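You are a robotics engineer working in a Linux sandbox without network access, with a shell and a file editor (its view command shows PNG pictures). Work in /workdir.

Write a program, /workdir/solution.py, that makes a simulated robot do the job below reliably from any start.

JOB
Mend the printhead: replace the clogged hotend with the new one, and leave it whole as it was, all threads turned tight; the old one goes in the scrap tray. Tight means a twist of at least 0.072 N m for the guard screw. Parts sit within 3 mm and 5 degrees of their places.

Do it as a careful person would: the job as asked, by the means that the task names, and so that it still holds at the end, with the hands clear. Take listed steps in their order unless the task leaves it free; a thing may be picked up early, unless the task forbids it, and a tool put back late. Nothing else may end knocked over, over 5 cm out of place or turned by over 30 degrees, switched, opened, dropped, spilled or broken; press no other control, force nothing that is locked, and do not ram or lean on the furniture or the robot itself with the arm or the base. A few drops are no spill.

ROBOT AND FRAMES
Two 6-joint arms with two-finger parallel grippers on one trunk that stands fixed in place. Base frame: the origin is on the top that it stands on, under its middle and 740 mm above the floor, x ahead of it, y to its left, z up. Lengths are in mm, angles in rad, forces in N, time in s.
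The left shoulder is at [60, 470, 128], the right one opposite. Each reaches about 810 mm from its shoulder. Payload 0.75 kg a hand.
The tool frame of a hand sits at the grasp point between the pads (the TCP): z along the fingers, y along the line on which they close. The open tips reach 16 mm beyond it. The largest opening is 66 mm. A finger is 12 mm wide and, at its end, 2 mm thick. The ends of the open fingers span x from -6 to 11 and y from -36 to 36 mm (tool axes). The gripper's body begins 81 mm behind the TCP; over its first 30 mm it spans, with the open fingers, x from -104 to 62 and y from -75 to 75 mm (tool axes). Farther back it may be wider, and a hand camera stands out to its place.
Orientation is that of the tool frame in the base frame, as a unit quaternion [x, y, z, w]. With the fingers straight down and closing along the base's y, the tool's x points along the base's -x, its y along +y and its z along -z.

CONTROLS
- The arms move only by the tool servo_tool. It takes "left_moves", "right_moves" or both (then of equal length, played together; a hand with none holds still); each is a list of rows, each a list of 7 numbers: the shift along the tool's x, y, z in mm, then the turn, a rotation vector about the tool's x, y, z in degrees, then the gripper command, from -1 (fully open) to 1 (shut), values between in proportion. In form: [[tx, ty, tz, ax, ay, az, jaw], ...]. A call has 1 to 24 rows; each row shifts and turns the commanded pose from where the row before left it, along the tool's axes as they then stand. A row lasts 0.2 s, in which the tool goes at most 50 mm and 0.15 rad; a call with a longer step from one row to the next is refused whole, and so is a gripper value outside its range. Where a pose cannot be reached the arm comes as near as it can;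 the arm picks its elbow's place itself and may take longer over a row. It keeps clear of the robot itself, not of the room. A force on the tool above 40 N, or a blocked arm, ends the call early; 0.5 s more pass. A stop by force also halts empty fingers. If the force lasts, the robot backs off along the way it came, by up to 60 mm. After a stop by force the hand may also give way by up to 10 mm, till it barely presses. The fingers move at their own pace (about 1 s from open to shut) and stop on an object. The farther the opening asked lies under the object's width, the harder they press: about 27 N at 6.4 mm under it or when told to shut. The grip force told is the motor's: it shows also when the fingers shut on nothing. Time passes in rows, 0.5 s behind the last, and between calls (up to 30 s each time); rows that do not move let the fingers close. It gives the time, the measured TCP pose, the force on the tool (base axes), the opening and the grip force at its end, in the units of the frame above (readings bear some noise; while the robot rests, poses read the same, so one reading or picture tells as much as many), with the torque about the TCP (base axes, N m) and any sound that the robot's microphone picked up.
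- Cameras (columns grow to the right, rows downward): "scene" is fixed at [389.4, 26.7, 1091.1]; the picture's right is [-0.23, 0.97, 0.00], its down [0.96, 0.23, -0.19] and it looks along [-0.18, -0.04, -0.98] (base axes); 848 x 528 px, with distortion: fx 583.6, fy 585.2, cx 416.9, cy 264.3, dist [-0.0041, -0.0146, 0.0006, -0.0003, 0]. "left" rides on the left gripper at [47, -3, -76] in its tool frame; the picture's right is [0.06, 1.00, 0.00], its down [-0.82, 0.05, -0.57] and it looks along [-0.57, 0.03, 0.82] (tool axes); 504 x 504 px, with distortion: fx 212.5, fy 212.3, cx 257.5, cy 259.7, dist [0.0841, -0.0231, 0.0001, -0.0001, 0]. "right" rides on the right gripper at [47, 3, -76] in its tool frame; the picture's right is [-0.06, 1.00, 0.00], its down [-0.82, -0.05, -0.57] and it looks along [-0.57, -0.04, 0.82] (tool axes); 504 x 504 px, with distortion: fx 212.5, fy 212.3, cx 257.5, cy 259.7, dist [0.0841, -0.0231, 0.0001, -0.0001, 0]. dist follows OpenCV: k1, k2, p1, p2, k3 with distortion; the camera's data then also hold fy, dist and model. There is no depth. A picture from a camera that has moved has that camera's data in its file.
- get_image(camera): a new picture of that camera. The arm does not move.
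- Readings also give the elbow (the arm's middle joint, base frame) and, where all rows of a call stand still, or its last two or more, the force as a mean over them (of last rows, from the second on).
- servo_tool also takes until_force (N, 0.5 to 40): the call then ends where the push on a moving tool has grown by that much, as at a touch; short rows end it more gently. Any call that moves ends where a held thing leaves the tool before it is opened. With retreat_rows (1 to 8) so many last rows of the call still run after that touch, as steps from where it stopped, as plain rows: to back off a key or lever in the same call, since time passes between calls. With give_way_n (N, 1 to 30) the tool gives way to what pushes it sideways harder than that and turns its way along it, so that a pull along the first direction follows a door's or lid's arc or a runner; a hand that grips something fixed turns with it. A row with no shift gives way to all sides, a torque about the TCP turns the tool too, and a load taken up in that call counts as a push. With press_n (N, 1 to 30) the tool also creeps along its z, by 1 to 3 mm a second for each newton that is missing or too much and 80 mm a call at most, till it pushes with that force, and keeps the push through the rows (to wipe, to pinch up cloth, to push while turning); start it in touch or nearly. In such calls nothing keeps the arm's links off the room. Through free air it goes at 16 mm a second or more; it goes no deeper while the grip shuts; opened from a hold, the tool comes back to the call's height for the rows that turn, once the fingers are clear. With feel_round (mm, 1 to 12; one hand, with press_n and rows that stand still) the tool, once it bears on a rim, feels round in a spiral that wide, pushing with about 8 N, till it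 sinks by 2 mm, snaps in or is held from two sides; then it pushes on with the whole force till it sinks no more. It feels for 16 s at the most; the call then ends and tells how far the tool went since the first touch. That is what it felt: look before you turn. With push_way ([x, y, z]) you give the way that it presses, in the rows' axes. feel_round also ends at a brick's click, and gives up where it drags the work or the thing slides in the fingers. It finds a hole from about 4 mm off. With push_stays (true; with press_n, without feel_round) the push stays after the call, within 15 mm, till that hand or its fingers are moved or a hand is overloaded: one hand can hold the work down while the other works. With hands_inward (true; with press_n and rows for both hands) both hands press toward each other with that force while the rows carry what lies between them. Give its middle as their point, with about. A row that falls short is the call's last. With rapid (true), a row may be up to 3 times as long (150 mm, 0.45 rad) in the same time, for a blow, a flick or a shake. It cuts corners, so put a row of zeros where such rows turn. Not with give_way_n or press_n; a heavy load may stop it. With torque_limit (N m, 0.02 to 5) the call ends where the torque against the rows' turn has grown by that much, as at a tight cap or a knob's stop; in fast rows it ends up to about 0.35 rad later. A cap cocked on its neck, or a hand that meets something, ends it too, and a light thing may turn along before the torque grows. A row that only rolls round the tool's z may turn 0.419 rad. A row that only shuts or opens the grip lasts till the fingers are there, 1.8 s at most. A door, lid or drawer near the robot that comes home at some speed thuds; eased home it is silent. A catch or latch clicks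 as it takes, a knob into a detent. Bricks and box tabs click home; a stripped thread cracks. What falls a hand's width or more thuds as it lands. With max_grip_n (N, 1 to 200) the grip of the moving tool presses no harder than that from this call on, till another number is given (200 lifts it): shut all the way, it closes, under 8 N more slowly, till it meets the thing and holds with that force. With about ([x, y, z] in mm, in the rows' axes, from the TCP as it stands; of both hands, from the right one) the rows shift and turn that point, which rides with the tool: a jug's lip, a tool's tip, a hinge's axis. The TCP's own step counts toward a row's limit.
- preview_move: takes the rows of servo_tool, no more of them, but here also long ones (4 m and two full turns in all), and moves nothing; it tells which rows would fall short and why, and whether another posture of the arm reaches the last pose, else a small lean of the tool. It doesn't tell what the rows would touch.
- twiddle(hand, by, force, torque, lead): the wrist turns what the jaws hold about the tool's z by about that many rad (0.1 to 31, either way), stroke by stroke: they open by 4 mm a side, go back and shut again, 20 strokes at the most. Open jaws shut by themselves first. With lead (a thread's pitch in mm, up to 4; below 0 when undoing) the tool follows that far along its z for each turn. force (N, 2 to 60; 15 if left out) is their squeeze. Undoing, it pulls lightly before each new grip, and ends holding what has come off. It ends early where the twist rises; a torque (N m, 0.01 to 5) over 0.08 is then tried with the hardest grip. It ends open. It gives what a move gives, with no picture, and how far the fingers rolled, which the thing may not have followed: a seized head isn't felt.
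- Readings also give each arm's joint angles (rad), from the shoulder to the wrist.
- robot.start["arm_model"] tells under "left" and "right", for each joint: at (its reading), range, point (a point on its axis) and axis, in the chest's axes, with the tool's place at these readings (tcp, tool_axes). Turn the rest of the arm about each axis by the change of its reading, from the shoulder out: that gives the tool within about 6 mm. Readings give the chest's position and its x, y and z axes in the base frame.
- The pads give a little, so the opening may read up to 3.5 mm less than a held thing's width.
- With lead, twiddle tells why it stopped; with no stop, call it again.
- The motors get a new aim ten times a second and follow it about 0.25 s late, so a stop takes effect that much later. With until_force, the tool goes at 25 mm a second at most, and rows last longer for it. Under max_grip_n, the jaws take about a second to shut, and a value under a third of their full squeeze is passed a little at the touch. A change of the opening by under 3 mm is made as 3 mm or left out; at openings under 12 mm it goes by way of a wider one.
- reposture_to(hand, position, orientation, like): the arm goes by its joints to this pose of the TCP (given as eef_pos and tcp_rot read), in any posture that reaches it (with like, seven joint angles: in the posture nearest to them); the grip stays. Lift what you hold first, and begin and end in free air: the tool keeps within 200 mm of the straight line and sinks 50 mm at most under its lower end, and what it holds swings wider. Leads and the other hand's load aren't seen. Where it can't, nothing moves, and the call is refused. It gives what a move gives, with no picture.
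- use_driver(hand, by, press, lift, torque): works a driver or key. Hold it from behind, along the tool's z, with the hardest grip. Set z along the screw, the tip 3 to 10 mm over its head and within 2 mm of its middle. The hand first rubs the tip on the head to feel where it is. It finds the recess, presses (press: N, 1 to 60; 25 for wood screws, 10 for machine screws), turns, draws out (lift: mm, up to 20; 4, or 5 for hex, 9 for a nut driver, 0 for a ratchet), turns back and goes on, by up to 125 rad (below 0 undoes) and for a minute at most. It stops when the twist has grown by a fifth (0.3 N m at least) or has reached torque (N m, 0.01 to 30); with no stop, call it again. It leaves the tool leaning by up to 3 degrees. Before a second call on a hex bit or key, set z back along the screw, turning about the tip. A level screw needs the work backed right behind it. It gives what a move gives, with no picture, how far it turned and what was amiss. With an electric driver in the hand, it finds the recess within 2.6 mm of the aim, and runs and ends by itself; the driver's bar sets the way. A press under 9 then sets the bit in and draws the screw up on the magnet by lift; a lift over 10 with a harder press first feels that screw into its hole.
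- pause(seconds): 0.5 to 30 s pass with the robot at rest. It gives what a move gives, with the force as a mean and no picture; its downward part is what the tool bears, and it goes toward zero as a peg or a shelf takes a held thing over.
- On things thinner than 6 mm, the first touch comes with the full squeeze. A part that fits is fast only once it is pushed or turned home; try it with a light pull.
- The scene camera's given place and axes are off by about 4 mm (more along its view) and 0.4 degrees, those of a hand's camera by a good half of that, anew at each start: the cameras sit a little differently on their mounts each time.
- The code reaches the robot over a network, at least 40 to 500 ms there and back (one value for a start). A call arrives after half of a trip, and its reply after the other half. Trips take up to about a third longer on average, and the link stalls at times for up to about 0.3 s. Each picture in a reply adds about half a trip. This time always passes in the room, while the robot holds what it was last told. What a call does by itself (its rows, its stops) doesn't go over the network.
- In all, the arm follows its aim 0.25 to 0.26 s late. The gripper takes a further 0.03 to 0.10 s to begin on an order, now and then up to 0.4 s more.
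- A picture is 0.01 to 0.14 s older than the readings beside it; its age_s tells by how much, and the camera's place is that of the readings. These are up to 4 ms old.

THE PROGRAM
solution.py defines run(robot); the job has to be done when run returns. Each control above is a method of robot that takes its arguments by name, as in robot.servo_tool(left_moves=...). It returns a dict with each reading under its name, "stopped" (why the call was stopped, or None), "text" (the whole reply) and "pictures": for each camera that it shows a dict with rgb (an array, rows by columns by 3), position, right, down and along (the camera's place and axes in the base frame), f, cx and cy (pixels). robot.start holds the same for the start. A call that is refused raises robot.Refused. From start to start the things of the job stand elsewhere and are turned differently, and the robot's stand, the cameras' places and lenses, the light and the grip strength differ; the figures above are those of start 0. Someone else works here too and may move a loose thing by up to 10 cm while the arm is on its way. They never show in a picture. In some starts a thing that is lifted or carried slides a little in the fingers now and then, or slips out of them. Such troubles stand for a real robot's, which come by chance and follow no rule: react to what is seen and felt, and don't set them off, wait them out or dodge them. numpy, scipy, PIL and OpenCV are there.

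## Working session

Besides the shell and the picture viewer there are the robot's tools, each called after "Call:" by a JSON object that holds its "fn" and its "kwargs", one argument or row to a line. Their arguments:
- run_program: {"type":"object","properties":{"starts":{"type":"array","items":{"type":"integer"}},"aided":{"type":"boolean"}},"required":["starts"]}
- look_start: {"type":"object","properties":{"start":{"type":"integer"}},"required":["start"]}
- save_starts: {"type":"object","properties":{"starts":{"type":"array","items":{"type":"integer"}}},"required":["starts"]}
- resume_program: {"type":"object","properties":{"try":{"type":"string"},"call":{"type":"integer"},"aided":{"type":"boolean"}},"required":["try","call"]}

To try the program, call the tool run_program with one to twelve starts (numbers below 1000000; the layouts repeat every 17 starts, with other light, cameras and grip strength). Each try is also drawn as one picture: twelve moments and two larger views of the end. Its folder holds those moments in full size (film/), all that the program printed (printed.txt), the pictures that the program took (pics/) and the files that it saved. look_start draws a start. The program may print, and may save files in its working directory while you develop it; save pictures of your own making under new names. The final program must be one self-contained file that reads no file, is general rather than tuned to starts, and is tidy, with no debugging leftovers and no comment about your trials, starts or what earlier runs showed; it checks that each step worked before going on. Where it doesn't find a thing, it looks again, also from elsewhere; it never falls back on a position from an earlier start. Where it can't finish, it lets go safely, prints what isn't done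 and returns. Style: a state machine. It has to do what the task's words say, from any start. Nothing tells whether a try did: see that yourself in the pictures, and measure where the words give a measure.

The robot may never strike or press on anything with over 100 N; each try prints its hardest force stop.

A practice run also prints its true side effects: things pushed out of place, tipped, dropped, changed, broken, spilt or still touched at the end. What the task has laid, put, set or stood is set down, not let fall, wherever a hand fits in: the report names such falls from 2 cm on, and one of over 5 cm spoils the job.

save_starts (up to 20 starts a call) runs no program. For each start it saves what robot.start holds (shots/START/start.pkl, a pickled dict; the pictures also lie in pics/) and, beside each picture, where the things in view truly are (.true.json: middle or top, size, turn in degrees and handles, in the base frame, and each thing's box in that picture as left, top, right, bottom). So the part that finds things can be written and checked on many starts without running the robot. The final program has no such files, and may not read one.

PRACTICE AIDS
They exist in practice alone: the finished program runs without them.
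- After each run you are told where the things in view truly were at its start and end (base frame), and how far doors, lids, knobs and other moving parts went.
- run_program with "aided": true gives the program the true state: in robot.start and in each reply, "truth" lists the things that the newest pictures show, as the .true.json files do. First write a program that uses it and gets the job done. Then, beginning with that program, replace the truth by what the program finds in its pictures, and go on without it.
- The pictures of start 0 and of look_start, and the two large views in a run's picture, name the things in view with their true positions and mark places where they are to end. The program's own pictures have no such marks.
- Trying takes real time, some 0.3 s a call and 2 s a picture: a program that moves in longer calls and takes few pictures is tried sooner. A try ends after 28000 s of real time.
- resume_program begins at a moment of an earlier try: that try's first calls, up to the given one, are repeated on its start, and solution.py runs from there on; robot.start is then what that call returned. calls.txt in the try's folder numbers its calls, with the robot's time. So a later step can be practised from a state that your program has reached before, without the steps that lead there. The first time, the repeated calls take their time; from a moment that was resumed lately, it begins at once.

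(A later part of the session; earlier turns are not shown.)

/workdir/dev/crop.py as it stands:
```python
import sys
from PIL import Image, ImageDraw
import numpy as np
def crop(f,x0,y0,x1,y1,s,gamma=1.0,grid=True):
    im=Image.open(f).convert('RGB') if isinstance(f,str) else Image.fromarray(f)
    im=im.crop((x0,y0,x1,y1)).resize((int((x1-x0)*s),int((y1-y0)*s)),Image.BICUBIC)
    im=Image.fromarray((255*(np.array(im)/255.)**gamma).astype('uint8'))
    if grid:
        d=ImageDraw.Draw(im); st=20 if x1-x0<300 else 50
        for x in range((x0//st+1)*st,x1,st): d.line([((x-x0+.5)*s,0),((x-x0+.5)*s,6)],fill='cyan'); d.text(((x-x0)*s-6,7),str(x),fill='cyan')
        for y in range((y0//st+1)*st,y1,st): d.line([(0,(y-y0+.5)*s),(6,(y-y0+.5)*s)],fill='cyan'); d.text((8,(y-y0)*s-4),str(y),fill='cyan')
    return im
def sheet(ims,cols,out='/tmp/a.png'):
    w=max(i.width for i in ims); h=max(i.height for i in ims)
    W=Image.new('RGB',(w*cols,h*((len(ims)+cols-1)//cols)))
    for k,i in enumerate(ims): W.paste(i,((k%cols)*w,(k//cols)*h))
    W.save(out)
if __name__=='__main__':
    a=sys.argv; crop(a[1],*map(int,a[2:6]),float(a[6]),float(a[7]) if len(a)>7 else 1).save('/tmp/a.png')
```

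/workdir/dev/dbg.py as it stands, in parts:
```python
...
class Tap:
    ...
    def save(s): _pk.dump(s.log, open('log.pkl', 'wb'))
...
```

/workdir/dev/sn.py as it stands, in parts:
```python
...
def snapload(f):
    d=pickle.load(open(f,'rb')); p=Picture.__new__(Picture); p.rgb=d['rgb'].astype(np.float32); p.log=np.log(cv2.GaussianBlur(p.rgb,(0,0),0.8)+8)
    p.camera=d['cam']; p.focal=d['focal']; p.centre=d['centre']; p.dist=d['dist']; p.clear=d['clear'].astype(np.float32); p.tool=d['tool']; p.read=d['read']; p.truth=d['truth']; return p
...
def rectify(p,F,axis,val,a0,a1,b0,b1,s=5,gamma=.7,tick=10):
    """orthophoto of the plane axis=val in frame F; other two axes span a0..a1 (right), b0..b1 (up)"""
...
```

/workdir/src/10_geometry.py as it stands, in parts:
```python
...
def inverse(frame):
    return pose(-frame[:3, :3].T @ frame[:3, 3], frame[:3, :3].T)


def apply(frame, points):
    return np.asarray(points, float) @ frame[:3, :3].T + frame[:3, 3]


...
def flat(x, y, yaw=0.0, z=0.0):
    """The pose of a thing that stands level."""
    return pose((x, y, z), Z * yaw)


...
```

```bash
cd /workdir && cat src/10_geometry.py src/20_vision.py
```

```text
import cv2
import numpy as np
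from scipy.spatial.transform import Rotation

# --------------------------------------------------------------------------- geometry
# Poses are 4 x 4 matrices; lengths are in mm and angles in rad.

X, Y, Z = np.eye(3)
DEG = np.pi / 180


def pose(position=(0, 0, 0), turn=(0, 0, 0)):
    """A pose from a position and a rotation (a rotation vector or a matrix)."""
    out = np.eye(4)
    turn = np.asarray(turn, float)
    out[:3, :3] = turn if turn.ndim == 2 else cv2.Rodrigues(turn)[0]
    out[:3, 3] = position
    return out


def shift(x=0.0, y=0.0, z=0.0):
    return pose((x, y, z))


def spin(axis, angle):
    return pose(turn=np.asarray(axis, float) * angle)


def inverse(frame):
    return pose(-frame[:3, :3].T @ frame[:3, 3], frame[:3, :3].T)


def apply(frame, points):
    return np.asarray(points, float) @ frame[:3, :3].T + frame[:3, 3]


def turn_of(frame):
    return Rotation.from_matrix(frame[:3, :3]).as_rotvec()


def twist_of(frame):
    return np.r_[frame[:3, 3], turn_of(frame)]


def from_twist(twist):
    return pose(twist[:3], twist[3:])


def yaw_of(frame):
    return np.arctan2(frame[1, 0], frame[0, 0])


def tilt_of(frame):
    return np.arccos(min(1.0, abs(frame[2, 2])))


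def wrap(angle):
    return (angle + np.pi) % (2 * np.pi) - np.pi


def norm(vector):
    return float(np.linalg.norm(vector))


def unit(vectors):
    return vectors / (np.linalg.norm(vectors, axis=-1, keepdims=True) + 1e-12)


def flat(x, y, yaw=0.0, z=0.0):
    """The pose of a thing that stands level."""
    return pose((x, y, z), Z * yaw)


def downward(position, yaw):
    """A tool pose with the fingers straight down and the camera's side toward yaw."""
    return pose(position, Z * yaw) @ spin(X, np.pi)


# --------------------------------------------------------------------------- pictures and outlines
# A colour is a weighting of log(r, g, b) that is higher on a thing than around it, so that
# neither the light's strength nor its cast matters.

TEAL = (-1.0, 0.5, 0.5)
YELLOW = (0.3, 0.7, -1.0)
GREEN = (-0.6, 1.0, -0.4)
RED = (1.0, -0.7, -0.3)
BLUE = (-0.7, -0.3, 1.0)
ORANGE = (1.0, -0.4, -0.6)
PALE = (-0.7, 0.0, 1.0)
DARK = (-0.33, -0.33, -0.33)
BRIGHT = (0.33, 0.33, 0.33)


def sample(image, pixels):
    """The image's values at sub-pixel places."""
    shape = pixels.shape[:-1]
    grid = pixels.reshape(shape[0], -1, 2).astype(np.float32)
    values = cv2.remap(image, grid[..., 0], grid[..., 1], cv2.INTER_LINEAR, borderMode=cv2.BORDER_REPLICATE)
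    return values.reshape(shape + image.shape[2:])


class Picture:
    """A picture with its lens, the camera's pose as best known, and the part that fingers hide."""

    def __init__(self, data):
        self.rgb = np.asarray(data["rgb"], np.float32)[..., :3]
        self.log = np.log(cv2.GaussianBlur(self.rgb, (0, 0), 0.8) + 8)
        axes = np.column_stack([data["right"], data["down"], data["along"]])
        self.camera = pose(data["position"], Rotation.from_matrix(axes).as_matrix())
        self.focal = np.array([data["f"], data.get("fy", data["f"])], float)
        self.centre = np.array([data["cx"], data["cy"]], float)
        self.dist = np.array(data.get("dist", np.zeros(5)), float)
        self.clear = np.zeros(self.rgb.shape[:2], np.float32)
        self.clear[3:-3, 3:-3] = 1

    def project(self, points):
        """Pixels of points given in the camera's frame."""
        plane = points[..., :2] / np.maximum(points[..., 2:], 1e-3)
        x, y = plane[..., 0], plane[..., 1]
        r2 = np.minimum(x * x + y * y, 3.2)
        k1, k2, p1, p2, k3 = self.dist
        gain = 1 + r2 * (k1 + r2 * (k2 + r2 * k3))
        bent = [x * gain + 2 * p1 * x * y + p2 * (r2 + 2 * x * x), y * gain + p1 * (r2 + 2 * y * y) + 2 * p2 * x * y]
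        return np.clip(np.stack(bent, -1) * self.focal + self.centre, -5000, 5000)

    def pixels(self, points):
        """Pixels of points given in the base frame."""
        return self.project(apply(inverse(self.camera), points))

    def rays(self, pixels):
        """Unit rays, in the base frame, through pixels."""
        lens = np.array([[self.focal[0], 0, self.centre[0]], [0, self.focal[1], self.centre[1]], [0, 0, 1]])
        plane = cv2.undistortPoints(np.asarray(pixels, float).reshape(-1, 1, 2), lens, self.dist).reshape(-1, 2)
        return unit(np.c_[plane, np.ones(len(plane))]) @ self.camera[:3, :3].T

    def on_level(self, pixels, height):
        """Where the rays through pixels meet a level plane."""
        rays = self.rays(pixels)
        return self.camera[:3, 3] + rays * ((height - self.camera[2, 3]) / np.minimum(rays[:, 2:], -0.02))

    def shows(self, points):
        """Which points of the base frame lie in the picture, clear of the fingers."""
        return sample(self.clear, self.pixels(points)) > 0.99


def rectangle(x0, x1, y0, y1, step=5.0, margin=3.0):
    """Points round a rectangle, with their outward directions."""
    xs = np.linspace(x0 + margin, x1 - margin, max(2, int((x1 - x0 - 2 * margin) / step) + 1))
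    ys = np.linspace(y0 + margin, y1 - margin, max(2, int((y1 - y0 - 2 * margin) / step) + 1))
    return np.array([(x1, y, 1, 0) for y in ys] + [(x0, y, -1, 0) for y in ys]
                    + [(x, y1, 0, 1) for x in xs] + [(x, y0, 0, -1) for x in xs], float)


def circle(x, y, radius, count=12):
    angles = (np.arange(count) + 0.5) * 2 * np.pi / count
    out = np.c_[np.cos(angles), np.sin(angles)]
    return np.c_[out * radius + (x, y), out]


def hole(ring):
    return ring * (1, 1, -1, -1)


def edges(points, outward, along, colour):
    """Rows of edge samples: point, direction off the thing, direction along the edge, colour."""
    return np.hstack([np.broadcast_to(part, np.shape(points)) for part in (points, outward, along, colour)])


def outline(ring, low, high, eye, colour):
    """The outline of an upright prism as seen from eye; a foot or top given as None is left out."""
    facing = ((eye[:2] - ring[:, :2]) * ring[:, 2:]).sum(1) > 0
    height = np.where(facing, np.nan if low is None else low, np.nan if high is None else high)
    ring, height = ring[~np.isnan(height)], height[~np.isnan(height)]
    outward = np.c_[ring[:, 2:], np.zeros(len(ring))]
    return edges(np.c_[ring[:, :2], height], outward, np.cross(outward, Z), colour)


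def silhouette(box, radius, eye, colour, step=4.0):
    """The outline, as seen from eye, of a box (x0, x1, y0, y1, z0, z1) whose edges are rounded."""
    core = np.reshape(box, (3, 2)) + (radius, -radius)
    rows = [np.zeros((0, 12))]
    for run, first, second in ((0, 1, 2), (1, 2, 0), (2, 0, 1)):
        low, high = core[run]
        count = int((high - low) / step)
        for a, b in ((0, 0), (0, 1), (1, 0), (1, 1)):
            out_a, out_b = np.eye(3)[first] * (2 * a - 1), np.eye(3)[second] * (2 * b - 1)
            points = np.zeros((count, 3))
            points[:, run] = low + (np.arange(count) + 0.5) * (high - low) / max(count, 1)
            points[:, first], points[:, second] = core[first, a], core[second, b]
            normal = unit(np.cross(np.eye(3)[run], points - eye))
            normal *= np.where(normal @ (out_a + out_b) < 0, -1, 1)[:, None]
            on_rim = (normal @ out_a > -0.03) & (normal @ out_b > -0.03)
            rows.append(edges(points + radius * normal, normal, np.eye(3)[run], colour)[on_rim])
    return np.vstack(rows)


class Shape:
    """A thing's look: edges(eye) gives its edge samples, boxes (x0, x1, y0, y1, z0, z1) what it hides."""

    def __init__(self, edges_from, boxes=()):
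        self.edges = edges_from
        self.boxes = np.array(boxes, float).reshape(-1, 3, 2)

    def hides(self, points, eye):
        if not len(self.boxes):
            return np.zeros(len(points), bool)
        way = eye - points
        way[np.abs(way) < 1e-6] = 1e-6
        cuts = (self.boxes[:, None] - points[None, :, :, None]) / way[None, :, :, None]
        enter, leave = cuts.min(3).max(2), cuts.max(3).min(2)
        return ((enter < leave) & (leave > 0.03) & (enter < 1)).any(0)


def visible_edges(picture, placed):
    """For (shape, pose in the camera's frame) pairs: the edge samples of each that the picture can show."""
    eyes = [inverse(frame)[:3, 3] for _, frame in placed]
    found = []
    for (shape, frame), eye in zip(placed, eyes):
        rows = np.vstack(shape.edges(eye))
        if len(rows):
            points = apply(frame, rows[:, :3])
            shown = (sample(picture.clear, picture.project(points)) > 0.99) & (points[:, 2] > 10)
            for (other, other_frame), other_eye in zip(placed, eyes):
                if other is not shape:
                    shown &= ~other.hides(apply(inverse(other_frame), points), other_eye)
            rows = rows[shown]
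        found.append(rows)
    return found


def find_steps(picture, frame, rows, reach):
    """Looks across each edge sample for its step of colour: gives places, normals and which were found."""
    spot = picture.project(apply(frame, rows[:, :3]))
    along = unit(picture.project(apply(frame, rows[:, :3] + 0.1 * rows[:, 6:9])) - spot)
    outward = picture.project(apply(frame, rows[:, :3] + 0.1 * rows[:, 3:6])) - spot
    normal = along[:, ::-1] * (-1, 1)
    normal *= np.where((normal * outward).sum(1, keepdims=True) < 0, -1, 1)
    offsets = np.arange(-reach - 2, reach + 2.01, 0.5)
    across = spot[:, None] + normal[:, None] * offsets[:, None]
    profile = sum(sample(picture.rgb, across + along[:, None] * k) for k in (-1, 0, 1)) / 3
    feature = (np.log(profile + 8) * rows[:, None, 9:]).sum(2)
    steps = feature[:, 1:-7] - feature[:, 7:-1]
    every = np.arange(len(rows))
    best = (np.minimum(steps, 0.35) + 0.2 * steps - 0.06 * (offsets[4:-4] / reach) ** 2).argmax(1)
    found = steps[every, best] > 0.12
    best += 4
    blend = (profile * unit(profile[every, best - 3] - profile[every, best + 3])[:, None]).sum(2)
    slope = blend[:, :-2] - blend[:, 2:]
    near = np.clip(best[:, None] - 1 + np.arange(-2, 3), 1, slope.shape[1] - 2)
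    peak = near[every, slope[every[:, None], near].argmax(1)]
    before, at, after = (slope[every, peak + k] for k in (-1, 0, 1))
    offset = offsets[peak + 1] + 0.5 * np.clip(0.5 * (before - after) / np.minimum(before - 2 * at + after, -1e-3), -1, 1)
    return spot + normal * offset[:, None], normal, found


class Fit:
    """Fits the unknowns of a scene to a picture's edges.

    scene(x) lists (shape, pose in the camera's frame); x is expected within sigma of zero.
    Afterwards hits and shown count, for each shape, the edge samples that match and that are in view.
    """

    def __init__(self, picture, scene, sigma, reaches=(5, 3, 2, 1.5), start=None):
        self.sigma = np.asarray(sigma, float)
        self.x = np.zeros(len(sigma)) if start is None else np.array(start, float)
        for reach in reaches:
            self.refine(picture, scene, reach)
        self.share = self.hits / np.maximum(self.shown, 1)
        self.spread = np.sqrt(np.diag(self.covariance))

    def refine(self, picture, scene, reach):
        placed = scene(self.x)
        groups = visible_edges(picture, placed)
        self.shown = np.array([len(rows) for rows in groups])
        self.hits = np.zeros(len(groups), int)
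        self.covariance = np.diag(self.sigma ** 2)
        matches = []
        for index, rows in enumerate(groups):
            if len(rows):
                spot, normal, found = find_steps(picture, placed[index][1], rows, reach)
                if found.any():
                    matches.append((index, rows[found, :3], spot[found], normal[found]))
        if not matches:
            return

        def misses(x):
            frames = scene(x)
            return np.concatenate([((picture.project(apply(frames[index][1], points)) - spot) * normal).sum(1)
                                   for index, points, spot, normal in matches])

        miss = misses(self.x)
        nudges = np.diag(self.sigma * 1e-3)
        slopes = np.column_stack([misses(self.x + nudge) - miss for nudge in nudges]) * 1e3
        change, left = np.zeros(len(self.x)), miss
        for scale in np.geomspace(reach, max(0.35, reach / 6), 8):
            weight = 1 / (1 + (left / scale) ** 2) ** 2 / 0.6 ** 2
            information = slopes.T @ (slopes * weight[:, None]) + np.eye(len(self.x))
            change = -np.linalg.solve(information, slopes.T @ (weight * miss) + self.x / self.sigma)
            left = miss + slopes @ change
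        self.x = self.x + change * self.sigma
        self.covariance = np.linalg.inv(information) * np.outer(self.sigma, self.sigma)
        owner = np.concatenate([np.full(len(points), index) for index, points, _, _ in matches])
        self.hits = np.bincount(owner[np.abs(left) < 0.8], minlength=len(groups))


def contrast(picture, shape, frames, width):
    """How well the shape's colours stand out at each of some like poses (given in the camera's frame)."""
    frames = np.asarray(frames)
    rows = np.vstack(shape.edges(inverse(frames[len(frames) // 2])[:3, 3]))
    rows = rows[::1 + len(rows) // 120]
    turns, places = frames[:, :3, :3].transpose(0, 2, 1), frames[:, None, :3, 3]
    inner = picture.project((rows[:, :3] - width * rows[:, 3:6]) @ turns + places)
    outer = picture.project((rows[:, :3] + width * rows[:, 3:6]) @ turns + places)
    step = ((sample(picture.log, inner) - sample(picture.log, outer)) * rows[:, 9:]).sum(2)
    return (np.clip(step, -0.15, 0.4) * sample(picture.clear, inner) * sample(picture.clear, outer)).mean(1)


def grid(*axes):
    return np.stack(np.meshgrid(*axes, indexing="ij"), -1).reshape(-1, len(axes))
```

```bash
cd /workdir && cat src/30_shapes.py src/40_arm.py
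```

```text
# --------------------------------------------------------------------------- what the things look like
# The printhead's frame lies on the table under the carriage's middle, x from the nozzle to the motor.
# Each part is described where it sits in that frame.

POST_X, POST_Y, POST_TOP = -7.0, 30.0, 54.0
GUARD_TOP = 57.0
TIP = 16.0


def nest_edges(eye):
    return [outline(rectangle(-71.5, 71.5, -47.5, 47.5, 6), 5.7, 12.5, eye, TEAL),
            outline(hole(rectangle(-67.2, 67.2, -43, 43, 8)), None, 12.5, eye, TEAL),
            outline(rectangle(-80, 80, -65.9, 65.9, 10), 0, 3.7, eye, PALE)]


def carriage_edges(eye):
    return [outline(circle(41.1, 0, 7.85, 16), 40.9, 40.9, eye, DARK)]


def guard_edges(eye):
    return [outline(rectangle(-52, 0, -38, 38, 3.5, 7), 52.8, GUARD_TOP, eye, YELLOW)]


def finger_lines(opening):
    """For each finger, in the tool's frame: the corners of its outline as the hand's camera sees it."""
    corners = np.array([(13.67, 13.45, -10), (8.87, 0.69, TIP), (8.87, 0, TIP), (-1.25, -0.05, TIP), (-10.58, 2.52, -10)])
    return [(corners + (0, opening / 2, 0)) * (1, side, 1) for side in (1, -1)]


def finger_shape(opening):
    rows = []
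    for corners, side in zip(finger_lines(opening), (1, -1)):
        for first, outward, shares in ((0, X, np.linspace(0, 0.9, 14)), (2, -Y * side, np.linspace(0.2, 0.8, 8)),
                                       (3, -Y * side, np.linspace(0.1, 1.3, 14))):
            way = corners[first + 1] - corners[first]
            rows.append(edges(corners[first] + shares[:, None] * way, outward, unit(way), DARK))
    return Shape(lambda eye: rows)


def blank_fingers(picture, mount, opening):
    """Marks what the fingers and the gripper hide in a hand camera's picture."""
    hidden = np.zeros(picture.clear.shape, np.uint8)
    for corners, side in zip(finger_lines(opening), (1, -1)):
        back, far = corners[1] + 2.6 * (corners[0] - corners[1]), corners[3] + 3 * (corners[4] - corners[3])
        knuckle = np.array([(29, opening / 2 + 4, -45), (29, 95, -45), (-25, 95, -62), (-25, opening / 2 + 4, -62)])
        for polygon in ([back, corners[1], corners[3], far, far + (0, side * 90, 0)], knuckle * (1, side, 1)):
            dense = np.vstack([np.linspace(a, b, 12) for a, b in zip(polygon, np.roll(polygon, -1, 0))])
            cv2.fillPoly(hidden, [np.round(picture.project(apply(inverse(mount), dense))).astype(np.int32)], 1)
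    hidden[int(0.93 * len(hidden)):] = 1
    picture.clear[cv2.dilate(hidden, np.ones((7, 7), np.uint8)) > 0] = 0


NEST = Shape(nest_edges)
CARRIAGE = Shape(carriage_edges, [(19, 64, -23, 23, 12, 42), (0, 20, -20, 20, 12, 30), (32, 50, -28, -21, 12, 36),
                                  (-13, -1, 24, 36, 12, 54), (-13, -1, -36, -24, 12, 54)])
GUARD = Shape(guard_edges, [(-53, 1, -39, 39, 52, 57)])
STACK = Shape(guard_edges, [(-53, 1, -39, 39, 38, 57), (-66, 0, -22, 22, 12, 40), (-15, 1, -39, 39, 12, 40)])


def driver_edges(eye):
    """The electric driver: its frame lies at the bit's tip, z up its axis, x toward the way bar's green end."""
    rows = [silhouette((-21, 21, -21, 21, 110, 220), 5.5, eye, GREEN)]
    if abs(eye[1]) > 45:
        pad = rectangle(-13, 13, 124.3, 189.6, 4)
        outward = np.c_[pad[:, 2], np.zeros(len(pad)), pad[:, 3]]
        points = np.c_[pad[:, 0], np.full(len(pad), np.sign(eye[1]) * 21.4), pad[:, 1]]
        rows.append(edges(points, outward, np.cross(outward, Y), (0.3, -1.0, 0.2)))
    return rows


DRIVER = Shape(driver_edges, [(-21, 21, -21, 21, 110, 220), (-13, 13, -13, 13, 86, 110)])


# --------------------------------------------------------------------------- the arms

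UPPER_ARM, ELBOW_OFFSET, FOREARM, HAND = np.hypot(60, 300), np.arctan2(60, 300), 300.0, 199.8
FULL_OPENING = 66.0
JOINT_LAG = np.array([0.0035, 0.008, 0.006, 0.003, 0.001, 0.005])


def jaw_for(opening):
    return float(np.clip(1 - 2 * opening / FULL_OPENING, -1, 1))


def path_between(start, end, step, turn_step=0.11):
    """Evenly spaced poses along the straight way from start to end, end included."""
    turn = turn_of(inverse(start) @ end)
    count = int(max(1, np.ceil(norm(end[:3, 3] - start[:3, 3]) / step), np.ceil(norm(turn) / turn_step)))
    return [pose(start[:3, 3] + (end[:3, 3] - start[:3, 3]) * share, (start @ pose(turn=turn * share))[:3, :3])
            for share in np.arange(1, count + 1) / count]


class Arm:
    """One arm: its kinematics, what its readings are off by, and moves to true poses."""

    def __init__(self, robot, side):
        self.robot, self.side = robot, side
        model = robot.start["arm_model"][side]
        self.shoulder = np.array(model["point"][1]) + robot.start["chest position"]
        self.sense = np.sign(model["axis"][0][2])
        self.limits = np.delete(model["range"], 2, 0)
        self.note(robot.start)
        self.command = self.read.copy()
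        self.jaw = jaw_for(self.opening)
        self.mount = inverse(self.read) @ Picture(robot.start["pictures"][side]).camera
        self.errors = np.zeros(12)
        self.sightings = []
        self.slack = np.zeros(6)
        self.slack_pose = self.read
        self.lag = np.array([-JOINT_LAG, JOINT_LAG])

    # ---- kinematics

    def links(self, q):
        """The elbow's and the wrist's place and the tool's pose at joint angles q."""
        base = spin(Z, self.sense * q[0])[:3, :3]
        elbow = self.shoulder + base @ [np.sin(q[1] + ELBOW_OFFSET), 0, np.cos(q[1] + ELBOW_OFFSET)] * UPPER_ARM
        forearm = base @ spin(Y, q[1] + q[2])[:3, :3]
        wrist = elbow + forearm[:, 2] * FOREARM
        turn = forearm @ (spin(Z, self.sense * q[3]) @ spin(Y, q[4]) @ spin(Z, self.sense * q[5]))[:3, :3]
        return elbow, wrist, pose(wrist + turn[:, 2] * HAND, turn)

    def forward(self, q):
        return self.links(q)[2]

    def joints(self, tool):
        """Joint angles for a tool pose, elbow up; stretched out toward it if it is too far."""
        wrist = tool[:3, 3] - tool[:3, 2] * HAND - self.shoulder
        heading = np.arctan2(wrist[1], wrist[0])
        bend = np.arccos(np.clip((wrist @ wrist - UPPER_ARM ** 2 - FOREARM ** 2) / (2 * UPPER_ARM * FOREARM), -1, 1))
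        lean = np.arctan2(norm(wrist[:2]), wrist[2]) - np.arctan2(FOREARM * np.sin(bend), UPPER_ARM + FOREARM * np.cos(bend))
        rest = (spin(Z, heading) @ spin(Y, lean + bend))[:3, :3].T @ tool[:3, :3]
        return np.array([self.sense * heading, lean - ELBOW_OFFSET, bend + ELBOW_OFFSET,
                         self.sense * np.arctan2(rest[1, 2], rest[0, 2]), np.arccos(np.clip(rest[2, 2], -1, 1)),
                         self.sense * np.arctan2(rest[2, 1], -rest[2, 0])])

    # ---- from readings to true poses and back

    def note(self, reply):
        self.reply = reply
        self.read = pose(reply[self.side + "_eef_pos"], Rotation.from_quat(reply[self.side + "_tcp_rot"]).as_matrix())
        self.opening = reply[self.side + "_opening"]
        self.force = np.array(reply.get(self.side + "_mean force", reply[self.side + "_contact_force"]))

    def modelled(self, read, errors):
        return from_twist(errors[6:]) @ self.forward(self.joints(read) + errors[:6])

    def true(self, read=None):
        """The true pose at a reading: joint and base errors, and near the last sighting what these left over."""
        read = self.read if read is None else read
        apart = twist_of(inverse(self.slack_pose) @ read)
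        nearness = np.exp(-(norm(apart[:3]) / 120) ** 2 - (norm(apart[3:]) / 0.8) ** 2)
        return self.modelled(read, self.errors) @ from_twist(self.slack * nearness)

    def reading_for(self, target):
        read = target
        for _ in range(5):
            read = read @ inverse(self.true(read)) @ target
        return read

    def sighted(self, tool, covariance):
        """Takes in that the tool was seen to be truly at this pose."""
        whiten = np.linalg.inv(np.linalg.cholesky(covariance + np.diag([0.6] * 3 + [0.003] * 3) ** 2))
        others = [s for s in self.sightings if norm(twist_of(inverse(s[0]) @ self.read) * (1, 1, 1, 100, 100, 100)) > 20]
        self.sightings = others[-24:] + [(self.read, tool, whiten)]
        sigma = np.r_[0.008, 0.012, 0.015, 0.05, 0.05, 0.05, 4, 4, 2, 0.003, 0.003, 0.003]

        def misses(errors):
            return np.concatenate([w @ twist_of(inverse(self.modelled(r, errors)) @ t) for r, t, w in self.sightings]
                                  + [errors / sigma])

        for _ in range(2 if len(self.sightings) < 3 else 1):
            miss = misses(self.errors)
            slopes = np.column_stack([misses(self.errors + nudge) - miss for nudge in np.diag(sigma * 1e-3)]) * 1e3
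            self.errors = self.errors - np.linalg.lstsq(slopes, miss, rcond=None)[0] * sigma
        self.slack = twist_of(inverse(self.modelled(self.read, self.errors)) @ tool)
        self.slack_pose = self.read

    # ---- the hand's camera

    def picture(self, blank=True):
        picture = Picture(self.robot.get_image(camera=self.side)["pictures"][self.side])
        picture.camera = self.true() @ self.mount
        if blank:
            blank_fingers(picture, self.mount, self.opening)
        return picture

    def calibrate_camera(self):
        """Finds where the camera truly sits on the hand from the outline of the fingers."""
        picture, fingers, given = self.picture(blank=False), finger_shape(self.opening), self.mount

        def mount(x):
            return shift(*x[:3]) @ given @ pose(turn=x[3:])

        steps = np.arange(-8, 8.1, 1)
        places = grid(steps, steps, steps)
        scores = contrast(picture, fingers, [inverse(given) @ shift(*-place) for place in places], 0.9)
        fit = Fit(picture, lambda x: [(fingers, inverse(mount(x)))], [3, 3, 3, 0.003, 0.003, 0.003], (3, 2, 1.5),
                  np.r_[places[scores.argmax()], 0, 0, 0])
        if fit.share[0] > 0.8:
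            self.mount = mount(fit.x)
        return fit.share[0] > 0.8

    # ---- moving

    def send(self, commands, opening=None, **options):
        """Plays commanded poses, one a row. Tells whether all of them ran."""
        if opening is not None:
            self.jaw = jaw_for(opening)
        for first in range(0, len(commands), 24):
            rows = []
            for command in commands[first:first + 24]:
                step = twist_of(inverse(self.command) @ command)
                rows.append([*map(float, step[:3]), *map(float, step[3:] / DEG), self.jaw])
                self.command = command
            self.note(self.robot.servo_tool(**{self.side + "_moves": rows}, **options))
            if self.reply["stopped"]:
                self.command = self.read.copy()
                return False
        return True

    def move(self, target, step=25.0, opening=None, **options):
        """Goes straight to a true pose, leading each joint by what it is known to lag."""
        now, goal = self.joints(self.read), self.joints(self.reading_for(target))
        lead = np.where(goal - now > 0.002, self.lag[1], np.where(goal - now < -0.002, self.lag[0], self.lag.mean(0)))
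        end = self.forward(goal + lead)
        ran = self.send(path_between(self.command, end, step) + [end], opening, **options)
        if ran and not options:
            self.learn_lag(now)
        return ran

    def learn_lag(self, before):
        now = self.joints(self.read)
        gap = np.clip(wrap(self.joints(self.command) - now), -0.05, 0.05)
        for joint, moved in enumerate(now - before):
            if abs(moved) > 0.002:
                way = int(moved > 0)
                change = gap[joint] - self.lag[way, joint]
                self.lag[way, joint] += 0.5 * change
                self.lag[1 - way, joint] += 0.2 * change

    def settle(self, target, within=0.4, tries=10, weights=(1, 1, 0.6)):
        """Creeps up on a true pose through the joints' friction. Gives the distance that is left."""
        wanted = self.reading_for(target)
        goal, urge = self.joints(wanted), np.zeros(6)
        for attempt in range(tries + 1):
            now = self.joints(self.read)
            miss = norm((wanted[:3, 3] - self.read[:3, 3]) * weights)
            wrist_off = np.abs(goal - now)[3:] > (0.008, 0.008, 0.008)
            if (miss < within and not wrist_off.any()) or attempt == tries:
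                return miss
            aim = np.r_[now[:3], np.where(wrist_off, goal[3:], now[3:])]
            slopes = np.column_stack([(self.forward(aim + nudge) - self.forward(aim))[:3, 3] for nudge in np.eye(6)[:3] * 1e-4]) * 1e4
            aim[:3] += np.linalg.solve(slopes, wanted[:3, 3] - self.forward(aim)[:3, 3])
            way = np.sign(aim - now) * (np.abs(aim - now) > np.r_[0.6 * within / np.linalg.norm(slopes, axis=0), 0, 0, 0] + 1e-6)
            urge = np.where(urge * way > 0, urge, 0)
            lead = np.where(way > 0, self.lag[1], np.where(way < 0, self.lag[0], self.lag.mean(0)))
            self.send(path_between(self.command, self.forward(aim + lead + urge), 20))
            stuck = (self.joints(self.read) - now) * way < 0.3 * np.abs(aim - now)
            urge = np.where(stuck, urge + way * 0.0015, 0)
            self.learn_lag(now)

    def grip(self, opening, **options):
        self.send([self.command] * 2, opening, **options)
        return self.opening
```

```bash
cd /workdir && cat dev/mk.sh dev/dbg.py dev/x.py dev/sn.py dev/lay.py
```

```text
#!/bin/bash
cd /workdir; cat src/[1-4]*.py dev/dbg.py "$@" > solution.py; python3 -m py_compile solution.py


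# ---- development helpers
import pickle as _pk, os as _os
np.set_printoptions(suppress=True, linewidth=200, precision=2)
_K = np.array([1, 1, 1, 1 / DEG, 1 / DEG, 1 / DEG])
class Tap:
    """Logs every call to log.pkl (pictures only by number)."""
    def __init__(s, r): s._r = r; s.start = r.start; s.Refused = r.Refused; s.log = []; s.n = 0
    def __getattr__(s, k):
        f = getattr(s._r, k)
        def g(**kw):
            r = f(**kw); s.n += 1
            s.log.append((s.n, k, kw, {a: b for a, b in r.items() if a != 'pictures'})); return r
        return g
    def save(s): _pk.dump(s.log, open('log.pkl', 'wb'))
def say(a, tag, H=np.eye(4)):
    T = inverse(H) @ a.true(); r = a.reply
    print(f'[{a.robot.n}] {tag}: t={r["clock"]:.0f} tip', apply(T, [0, 0, TIP]), 'z', T[:2, 2] / DEG, 'yaw %.1f' % (yaw_of(T) / DEG), 'F', a.force.round(1), 'Tz', r[a.side + '_ft_torque'][2], 'op', a.opening, r[a.side + '_gripper_force'], r['stopped'] or '', r.get('sound', ''))
def overlay(pic, placed, name, z=2):
    im = cv2.resize(pic.rgb.astype('uint8'), None, fx=z, fy=z, interpolation=cv2.INTER_CUBIC)
    for rows, (sh, T) in zip(visible_edges(pic, placed), placed):
        for p in pic.project(apply(T, rows[:, :3])): cv2.circle(im, tuple(int(v) for v in np.round((p * z + (z - 1) / 2) * 16)), 14, (255, 0, 255), -1, cv2.LINE_AA, 4)
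    cv2.imwrite(name, im[..., ::-1])
def ck(a, name):
    print('CK', name, a.robot.n)
    _pk.dump((a.robot.n, {k: v for k, v in a.__dict__.items() if k not in ('robot', 'reply')}), open(f'ck_{name}.pkl', 'wb'))
def restore(robot, run, name):
    import glob
    a = Arm.__new__(Arm); robot.n, d = _pk.load(open(glob.glob(f'/workdir/runs/{run}*/ck_{name}.pkl')[0], 'rb')); a.__dict__.update(d); a.robot = robot
    a.note(robot.start if a.side + '_eef_pos' in robot.start else robot.pause(seconds=0.5)); return a
def look(a,H,shapes,wide=False,name=None):
    pic=a.picture(); T0=a.true()
    def scene(x):
        C=inverse(T0@from_twist(x)@a.mount)@H; return [(s,C) for s in shapes]
    x0=None
    if wide:
        st=np.arange(-8,8.1,.8)*DEG; c=grid(st,st,np.arange(-6,7,3)*DEG)
        piv=a.mount[:3,3]; xs=[twist_of(shift(*piv)@pose(turn=v)@shift(*-piv)) for v in c]
        both=Shape(lambda e:nest_edges(e)+guard_edges(e))
        x0=xs[contrast(pic,both,[scene(x)[0][1] for x in xs],2.5).argmax()]
    f=Fit(pic,scene,[10,10,10,.1,.1,.1] if wide else [1.5,1.5,1.5,.006,.006,.006],(8,6,4,3,2,1.5) if wide else (4,3,2,1.5),x0)
    print(f'[{a.robot.n}] look',f.x*_K,'+-',f.spread*_K,f.hits,f.shown)
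    if name: overlay(pic,scene(f.x),name)
    a.sighted(T0@from_twist(f.x),f.covariance)
    return pic
def tip_at(H,p,yaw): return H@downward(np.array(p,float)+[0,0,TIP],yaw*DEG)
def go(a,T):
    R=a.reading_for(T); q0=a.joints(a.read); q1=a.joints(R)
    if abs(q1[5]-q0[5])>2: 
        a.move(a.true(a.forward((q0+q1)/2)))
    a.move(T)
def setup(robot,H,side='left'):
    a=Arm(robot,side)
    go(a,tip_at(H,(10,30,190),180)); m=a.mount; print(a.calibrate_camera(),a.mount[:3,3]-m[:3,3])
    S=[NEST,CARRIAGE,STACK]
    go(a,tip_at(H,(0,0,130),180)); look(a,H,S,True,'o1.png')
    go(a,tip_at(H,(0,0,110),90)); look(a,H,S,True)
    go(a,tip_at(H,(0,0,100),0)); look(a,H,S,True)
    print(a.errors)
    return a,S
def screws(r): return [(t['centre'],t['yaw'],t['tilt']) for t in r.get('truth',[]) if t['name'] in('guard screw',)]
def truth(a,names=None):
    print('   truth',[(t['name'][:10],t['centre'],t['yaw'],t['tilt']) for t in a.robot.log[-1][3].get('truth',[]) if t['name'] in (names or ('guard screw','fan guard','small fan','fan duct','neck clamp','clogged hotend','new hotend','printhead carriage'))])
def roll(a,ang,dz=0,step=0.3,**kw):
    n=int(np.ceil(abs(ang)/step-1e-6)); c=a.command
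    return a.send([c@shift(0,0,dz*k/n)@spin(Z,ang*k/n) for k in range(1,n+1)],**kw)
def lean(p,az,tilt):
    """fingers point toward azimuth az (deg), tilted from vertical; camera below"""
    return downward(np.array(p,float),(az+180)*DEG)@spin(Y,-tilt*DEG)
def snap(a,name):
    pic=a.picture(); _pk.dump(dict(cam=pic.camera,rgb=pic.rgb.astype('uint8'),clear=pic.clear>0,focal=pic.focal,centre=pic.centre,dist=pic.dist,tool=a.true(),read=a.read,truth=a.robot.log[-1][3].get('truth')),open(f's_{name}.pkl','wb')); cv2.imwrite(f's_{name}.png',pic.rgb[...,::-1].astype('uint8')); return pic
def jgo(a,T):
    q0=a.joints(a.command); q1=a.joints(a.reading_for(T)); n=int(max(1,np.abs(q1-q0).max()/0.06))
    a.send([a.forward(q0+(q1-q0)*k/n) for k in range(1,n+1)]); a.move(T)
def ck2(arms,name):
    print('CK',name,arms[0].robot.n)
    _pk.dump((arms[0].robot.n,[{k:v for k,v in a.__dict__.items() if k not in('robot','reply')} for a in arms]),open(f'ck_{name}.pkl','wb'))
def restore2(robot,run,name):
    import glob
    n,ds=_pk.load(open(glob.glob(f'/workdir/runs/{run}*/ck_{name}.pkl')[0],'rb')); robot.n=n; out=[]
    r=robot.start if 'left_eef_pos' in robot.start else robot.pause(seconds=0.5)
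    for d in ds:
        a=Arm.__new__(Arm); a.__dict__.update(d); a.robot=robot; a.note(r); out.append(a)
    return out
_send=Arm.send; GAPS=[]
def _send2(s,*a,**k):
    r=_send(s,*a,**k)
    if r and not k: GAPS.append((s.side,s.joints(s.command),s.joints(s.read),np.r_[s.force,s.reply[s.side+'_ft_torque']],s.read))
    return r
Arm.send=_send2
def locate(pic,shape,T,mid,sigma,reaches=(8,6,4,3,2,1.5),name=None,others=()):
    C=inverse(pic.camera); M=shift(*mid)
    at=lambda x:T@M@from_twist(x)@inverse(M)
    sc=lambda x:[(shape,C@at(x))]+[(s,C@P) for s,P in others]
    f=Fit(pic,sc,sigma,reaches); print('locate',f.x*_K,'+-',f.spread*_K,f.hits,f.shown)
    if name: overlay(pic,sc(f.x),name)
    return at(f.x)
def dtruth(a):
    for t in a.robot.log[-1][3].get('truth',[]):
        if 'shaft' in t['name']: print('   tip',t['pivot'],t['axis'],'turn',t['now'],end='')
        if 'way bar' in t['name']: print('   bar',t['now'],end='')
        if t['name']=='guard screw': print('   scr',t['centre'],t['yaw'],end='')
    print()
STIFF=np.array([240,240,240,75,75,15.])
def jac(a,q):
    T=a.forward(q); J=np.zeros((6,6))
    for k in range(6):
        U=a.forward(q+np.eye(6)[k]*1e-5); J[:3,k]=(U[:3,3]-T[:3,3])/1e-5/1000; J[3:,k]=turn_of(U@inverse(T))/1e-5
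    return J
def press(b,forces,st,rows=1):
    home=b.read.copy(); q0=b.joints(home); integ=wrap(b.joints(b.command)-q0); J=jac(b,q0)
    for F in forces:
        goal=b.joints(shift(0,0,b.read[2,3]-home[2,3])@home)
        integ+=0.7*(goal-b.joints(b.read))
        b.send([b.forward(goal+integ+J.T@[0,0,-F,0,0,0]/STIFF)]*rows); st(F)
import pickle,sys,glob
sys.path.insert(0,'/workdir/dev')
for f in sorted(glob.glob('/workdir/src/[1-4]*.py')): exec(open(f).read())
from crop import crop,sheet
np.set_printoptions(suppress=True,linewidth=200,precision=2)
def snapload(f):
    d=pickle.load(open(f,'rb')); p=Picture.__new__(Picture); p.rgb=d['rgb'].astype(np.float32); p.log=np.log(cv2.GaussianBlur(p.rgb,(0,0),0.8)+8)
    p.camera=d['cam']; p.focal=d['focal']; p.centre=d['centre']; p.dist=d['dist']; p.clear=d['clear'].astype(np.float32); p.tool=d['tool']; p.read=d['read']; p.truth=d['truth']; return p
def on_plane(p,px,F,axis,val):
    """pixel -> point in frame F on the plane coordinate[axis]=val"""
    o=apply(inverse(F),p.camera[:3,3]); r=p.rays(px)@F[:3,:3]
    return o+r*((val-o[axis])/r[:,axis:axis+1])
def rectify(p,F,axis,val,a0,a1,b0,b1,s=5,gamma=.7,tick=10):
    """orthophoto of the plane axis=val in frame F; other two axes span a0..a1 (right), b0..b1 (up)"""
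    from PIL import Image,ImageDraw
    A=np.arange(a0,a1,1/s)+.5/s; B=np.arange(b1,b0,-1/s)-.5/s; g=np.zeros((len(B),len(A),3)); o=[k for k in range(3) if k!=axis]
    g[...,o[0]]=A[None]; g[...,o[1]]=B[:,None]; g[...,axis]=val
    px=p.pixels(apply(F,g)).astype(np.float32); im=cv2.remap(p.rgb,px[...,0],px[...,1],cv2.INTER_CUBIC)
    im=Image.fromarray((255*(np.clip(im,0,255)/255)**gamma).astype('uint8')); d=ImageDraw.Draw(im)
    for x in range(int(np.ceil(a0/tick))*tick,int(a1),tick):
        d.text(((x-a0)*s-6,0),str(x),fill='cyan')
        for y in range(int(np.ceil(b0/tick))*tick,int(b1),tick): d.rectangle([(x-a0)*s-1,(b1-y)*s-1,(x-a0)*s,(b1-y)*s],fill='cyan')
    for y in range(int(np.ceil(b0/tick))*tick,int(b1),tick): d.text((0,(b1-y)*s-5),str(y),fill='cyan')
    return im
import json,glob,numpy as np
def layout(s):
    out={}
    for f in glob.glob(f'/workdir/shots/{s}/pics/*.true.json'):
        d=json.load(open(f)); d=d if isinstance(d,list) else d['things']
        for t in d:
            if 'centre' in t: out.setdefault(t['name'][:22],t)
    return out
if __name__=='__main__':
  for s in range(17):
    L=layout(s); c=L['printhead carriage']; C=np.array(c['centre'][:2]); sg=np.sign(C[1])
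    near=np.array([60,470*sg]); far=np.array([60,-470*sg])
    u=-1 if c['yaw']>0 else 1
    S=[C+[-7*u,d] for d in (30,-30)]
    def dd(n):
        if n not in L: return '-'
        p=np.array(L[n]['centre'][:2]); return '%s y%d N%d F%d'%(p.astype(int),L[n].get('yaw',0),np.linalg.norm(p-near),np.linalg.norm(p-far))
    wb=[t for k,t in L.items() if k.startswith('way')]
    print(s,C,'scr N',[int(np.linalg.norm(p-near)) for p in S],'F',[int(np.linalg.norm(p-far)) for p in S],'| E',dd('electric cross screwdr'),'| M',dd('cross screwdriver'),'| bar',wb and wb[0]['now'])
```

```bash
cd /workdir && ls runs/035_start2 runs/034_start2 && cat dev/e23.py && cat dev/crop.py && cat runs/035_start2/printed.txt | tail -30
```

```text
runs/034_start2:
calls.txt
ck_cgrip.pkl
ck_hot.pkl
film
film.png
log.pkl
pics
printed.txt
s_c0.pkl
s_c0.png
s_c1.pkl
s_c1.png
s_c2.pkl
s_c2.png
s_cput.pkl
s_cput.png
s_cup.pkl
s_cup.png
solution.py

runs/035_start2:
calls.txt
ck_empty.pkl
ck_hgrip.pkl
ck_hup.pkl
film
film.png
log.pkl
pics
printed.txt
s_c0.pkl
s_c0.png
s_c1.pkl
s_c1.png
s_c2.pkl
s_c2.png
s_g.pkl
s_g.png
s_g0.pkl
s_g0.png
s_put.pkl
s_put.png
s_up.pkl
s_up.png
solution.py
def run(robot):
    robot=Tap(robot); H=flat(188,70); S=[NEST,CARRIAGE]
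    def tr(N=('printhead carriage','clogged hotend')): print('     ',[(t['centre'],t['yaw'],t['tilt']) for t in a.reply['truth'] if t['name'] in N])
    try:
        a,b=restore2(robot,'034','hot'); a.picture()
        G=tip_at(H,(-29,0,18),180)@shift(-3.8,0,0); a.grip(36); a.move(shift(0,0,20)@G); a.settle(shift(0,0,20)@G,.6,3); a.move(G,5); a.settle(G,.5,4); snap(a,'g0'); a.grip(0); say(a,'grip',H); tr(); snap(a,'g'); ck2([a,b],'hgrip')
        for dz in (4,8,12,18,26): a.move(shift(0,0,dz)@G,2); say(a,'lift',H); tr()
        snap(a,'up')
        if [t for t in a.reply['truth'] if t['name']=='printhead carriage'][0]['centre'][2]>32: return
        a.move(shift(0,0,55)@G); ck2([a,b],'hup')
        P=shift(130,90,0)@G; a.move(shift(0,0,55)@P); a.move(shift(0,0,-5)@P,10); a.move(shift(0,0,-13)@P,2); a.grip(40); a.move(shift(0,0,20)@P); snap(a,'put'); tr(); a.grip(66)
        a.move(shift(0,0,60)@P)
        jgo(a,tip_at(H,(-26,0,45),180)); look(a,H,S); snap(a,'c2')
        jgo(a,tip_at(H,(-15,0,58),90)); look(a,H,S); snap(a,'c1')
        jgo(a,lean((165,110,75),-90,35)); look(a,H,S); snap(a,'c0'); ck2([a,b],'empty')
    finally: robot.save()
import sys
from PIL import Image, ImageDraw
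import numpy as np
def crop(f,x0,y0,x1,y1,s,gamma=1.0,grid=True):
    im=Image.open(f).convert('RGB') if isinstance(f,str) else Image.fromarray(f)
    im=im.crop((x0,y0,x1,y1)).resize((int((x1-x0)*s),int((y1-y0)*s)),Image.BICUBIC)
    im=Image.fromarray((255*(np.array(im)/255.)**gamma).astype('uint8'))
    if grid:
        d=ImageDraw.Draw(im); st=20 if x1-x0<300 else 50
        for x in range((x0//st+1)*st,x1,st): d.line([((x-x0+.5)*s,0),((x-x0+.5)*s,6)],fill='cyan'); d.text(((x-x0)*s-6,7),str(x),fill='cyan')
        for y in range((y0//st+1)*st,y1,st): d.line([(0,(y-y0+.5)*s),(6,(y-y0+.5)*s)],fill='cyan'); d.text((8,(y-y0)*s-4),str(y),fill='cyan')
    return im
def sheet(ims,cols,out='/tmp/a.png'):
    w=max(i.width for i in ims); h=max(i.height for i in ims)
    W=Image.new('RGB',(w*cols,h*((len(ims)+cols-1)//cols)))
    for k,i in enumerate(ims): W.paste(i,((k%cols)*w,(k//cols)*h))
    W.save(out)
if __name__=='__main__':
    a=sys.argv; crop(a[1],*map(int,a[2:6]),float(a[6]),float(a[7]) if len(a)>7 else 1).save('/tmp/a.png')
[490] grip: t=612 tip [-25.75  -0.46  17.5 ] z [0.42 0.02] yaw -179.9 F [ 1.  -8.8 -0.2] Tz -0.07 op 20.8 33.1  
      [([157.0, 69.0, 23.0], -90.0, 0), ([188.0, 70.0, 30.0], -90.0, 0)]
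CK hgrip 491
[492] lift: t=614 tip [-25.55   0.25  18.92] z [0.31 0.36] yaw -179.9 F [-0.3 -3.3 -3.1] Tz 0.07 op 20.8 32.6  
      [([157.0, 70.0, 24.0], -90.0, 1), ([188.0, 70.0, 30.0], -90.0, 0)]
[493] lift: t=615 tip [-25.89   0.33  22.73] z [0.43 0.25] yaw -179.9 F [ 0.  -1.7 -6.8] Tz 0.1 op 20.8 33.2  
      [([157.0, 70.0, 28.0], -90.0, 1), ([188.0, 70.0, 30.0], -90.0, 0)]
[494] lift: t=616 tip [-25.88   1.19  27.44] z [0.32 0.36] yaw -179.9 F [-0.1  0.  -5.5] Tz 0.03 op 20.8 32.8  
      [([156.0, 71.0, 33.0], -90.0, 1), ([188.0, 70.0, 30.0], -90.0, 0)]
[495] lift: t=618 tip [-25.63   0.83  34.96] z [0.33 0.37] yaw -179.8 F [ 0.7 -1.7 -5.5] Tz 0.03 op 20.8 32.7  
      [([157.0, 70.0, 40.0], -89.0, 1), ([188.0, 70.0, 30.0], -90.0, 0)]
[496] lift: t=620 tip [-25.67   0.67  43.17] z [0.35 0.37] yaw -179.8 F [-0.1 -0.4 -6. ] Tz 0.02 op 20.8 33.2  
      [([157.0, 70.0, 49.0], -89.0, 1), ([188.0, 70.0, 30.0], -90.0, 0)]
CK hup 498
      [([286.0, 159.0, 11.0], -90.0, 0), ([188.0, 70.0, 30.0], -90.0, 0)]
[509] look [-0.17 -0.08  0.32 -0.15 -0.1  -0.07] +- [0.13 0.18 0.13 0.15 0.12 0.06] [90 16] [99 16]
[513] look [-0.57 -0.21  0.26 -0.11  0.11 -0.07] +- [0.16 0.24 0.32 0.16 0.17 0.08] [109   0] [118   0]
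[517] look [-0.24 -0.2   0.18  0.06  0.01  0.  ] +- [0.23 0.38 0.31 0.23 0.25 0.06] [70  2] [108  12]
CK empty 518
```

```bash
cd /workdir && cat > /tmp/v.py <<'E'
exec(open('/workdir/dev/sn.py').read())
from PIL import Image
ims=[]
for f in ['034_start2/s_c0','034_start2/s_c1','034_start2/s_c2','035_start2/s_c2','035_start2/s_g','035_start2/s_up']:
    ims.append(Image.open(f'/workdir/runs/{f}.png'))
W=Image.new('RGB',(504*3,504*2))
for i,im in enumerate(ims): W.paste(im,(504*(i%3),504*(i//3)))
W.save('/tmp/a.png')
E
python3 /tmp/v.py
```

```text
(no output)
```

View /tmp/a.png

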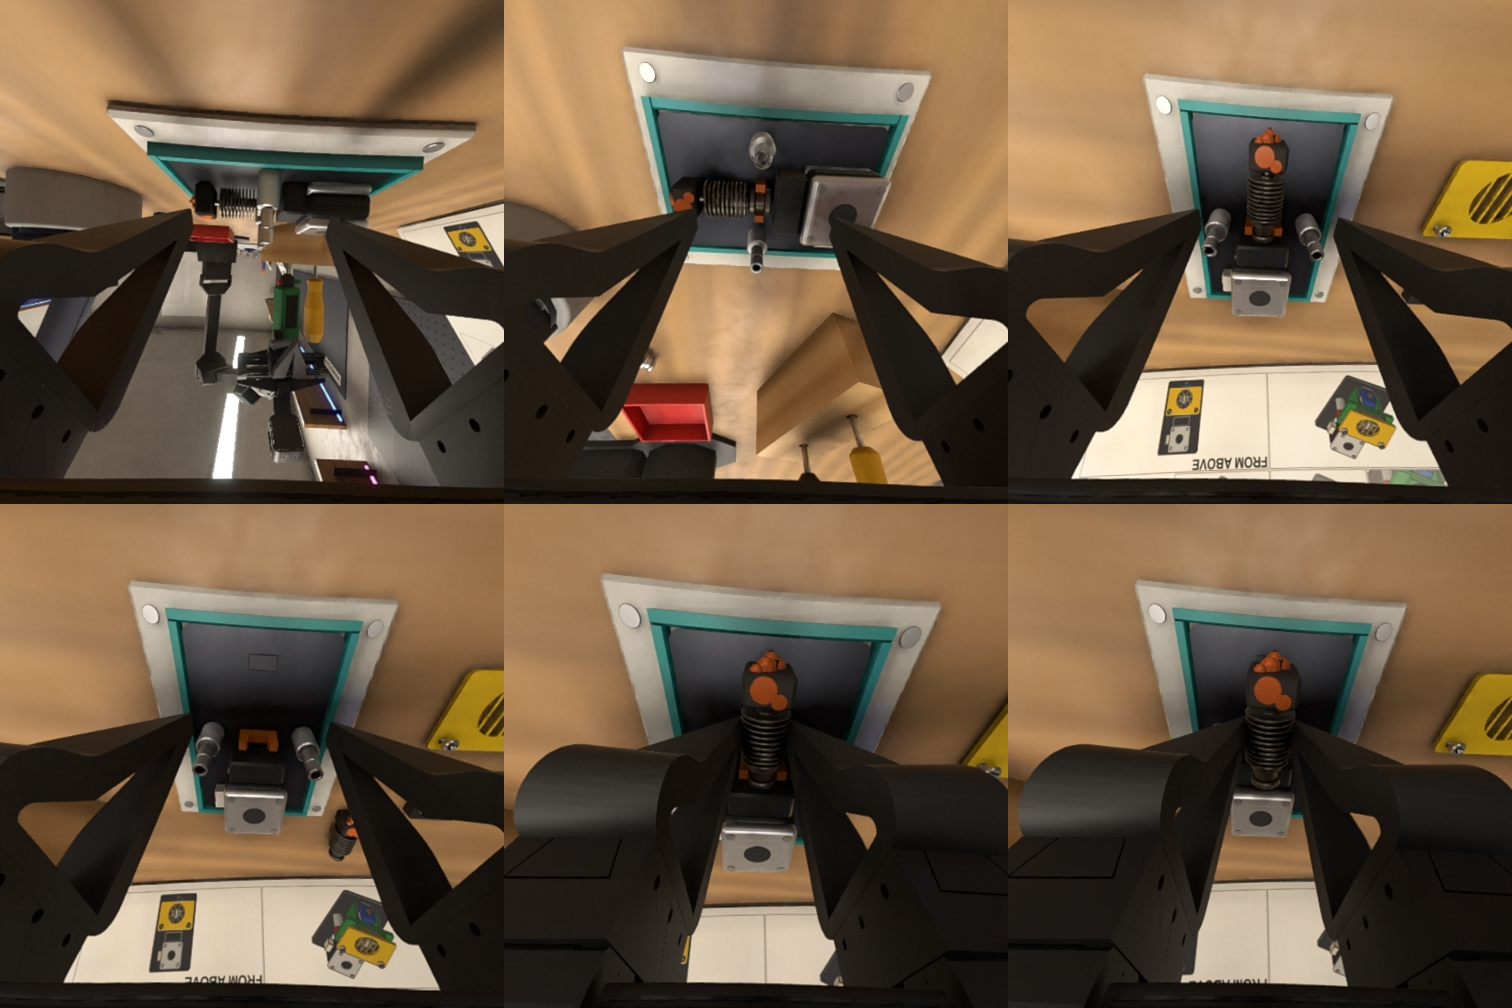

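```bash
cd /workdir && cat > /tmp/v.py <<'E'
exec(open('/workdir/dev/sn.py').read())
H=flat(188,70)
p0=snapload('/workdir/runs/034_start2/s_c0.pkl');p1=snapload('/workdir/runs/034_start2/s_c1.pkl');p2=snapload('/workdir/runs/034_start2/s_c2.pkl');e2=snapload('/workdir/runs/035_start2/s_c2.pkl')
for p in (p0,p1,p2,e2): print(apply(inverse(H),p.camera[:3,3]))
sheet([rectify(p0,H,1,0,-70,25,0,50,8,.55,5),rectify(p1,H,2,23,-70,25,-25,25,8,.55,5),rectify(p2,H,2,23,-70,25,-25,25,8,.55,5),rectify(e2,H,2,23,-70,25,-25,25,8,.55,5)],2)
E
python3 /tmp/v.py
```

```text
[-15.29 161.85  62.03]
[ -9.01  47.73 156.53]
[-73.17  -3.87 151.57]
[-75.08  -3.94 140.06]
```

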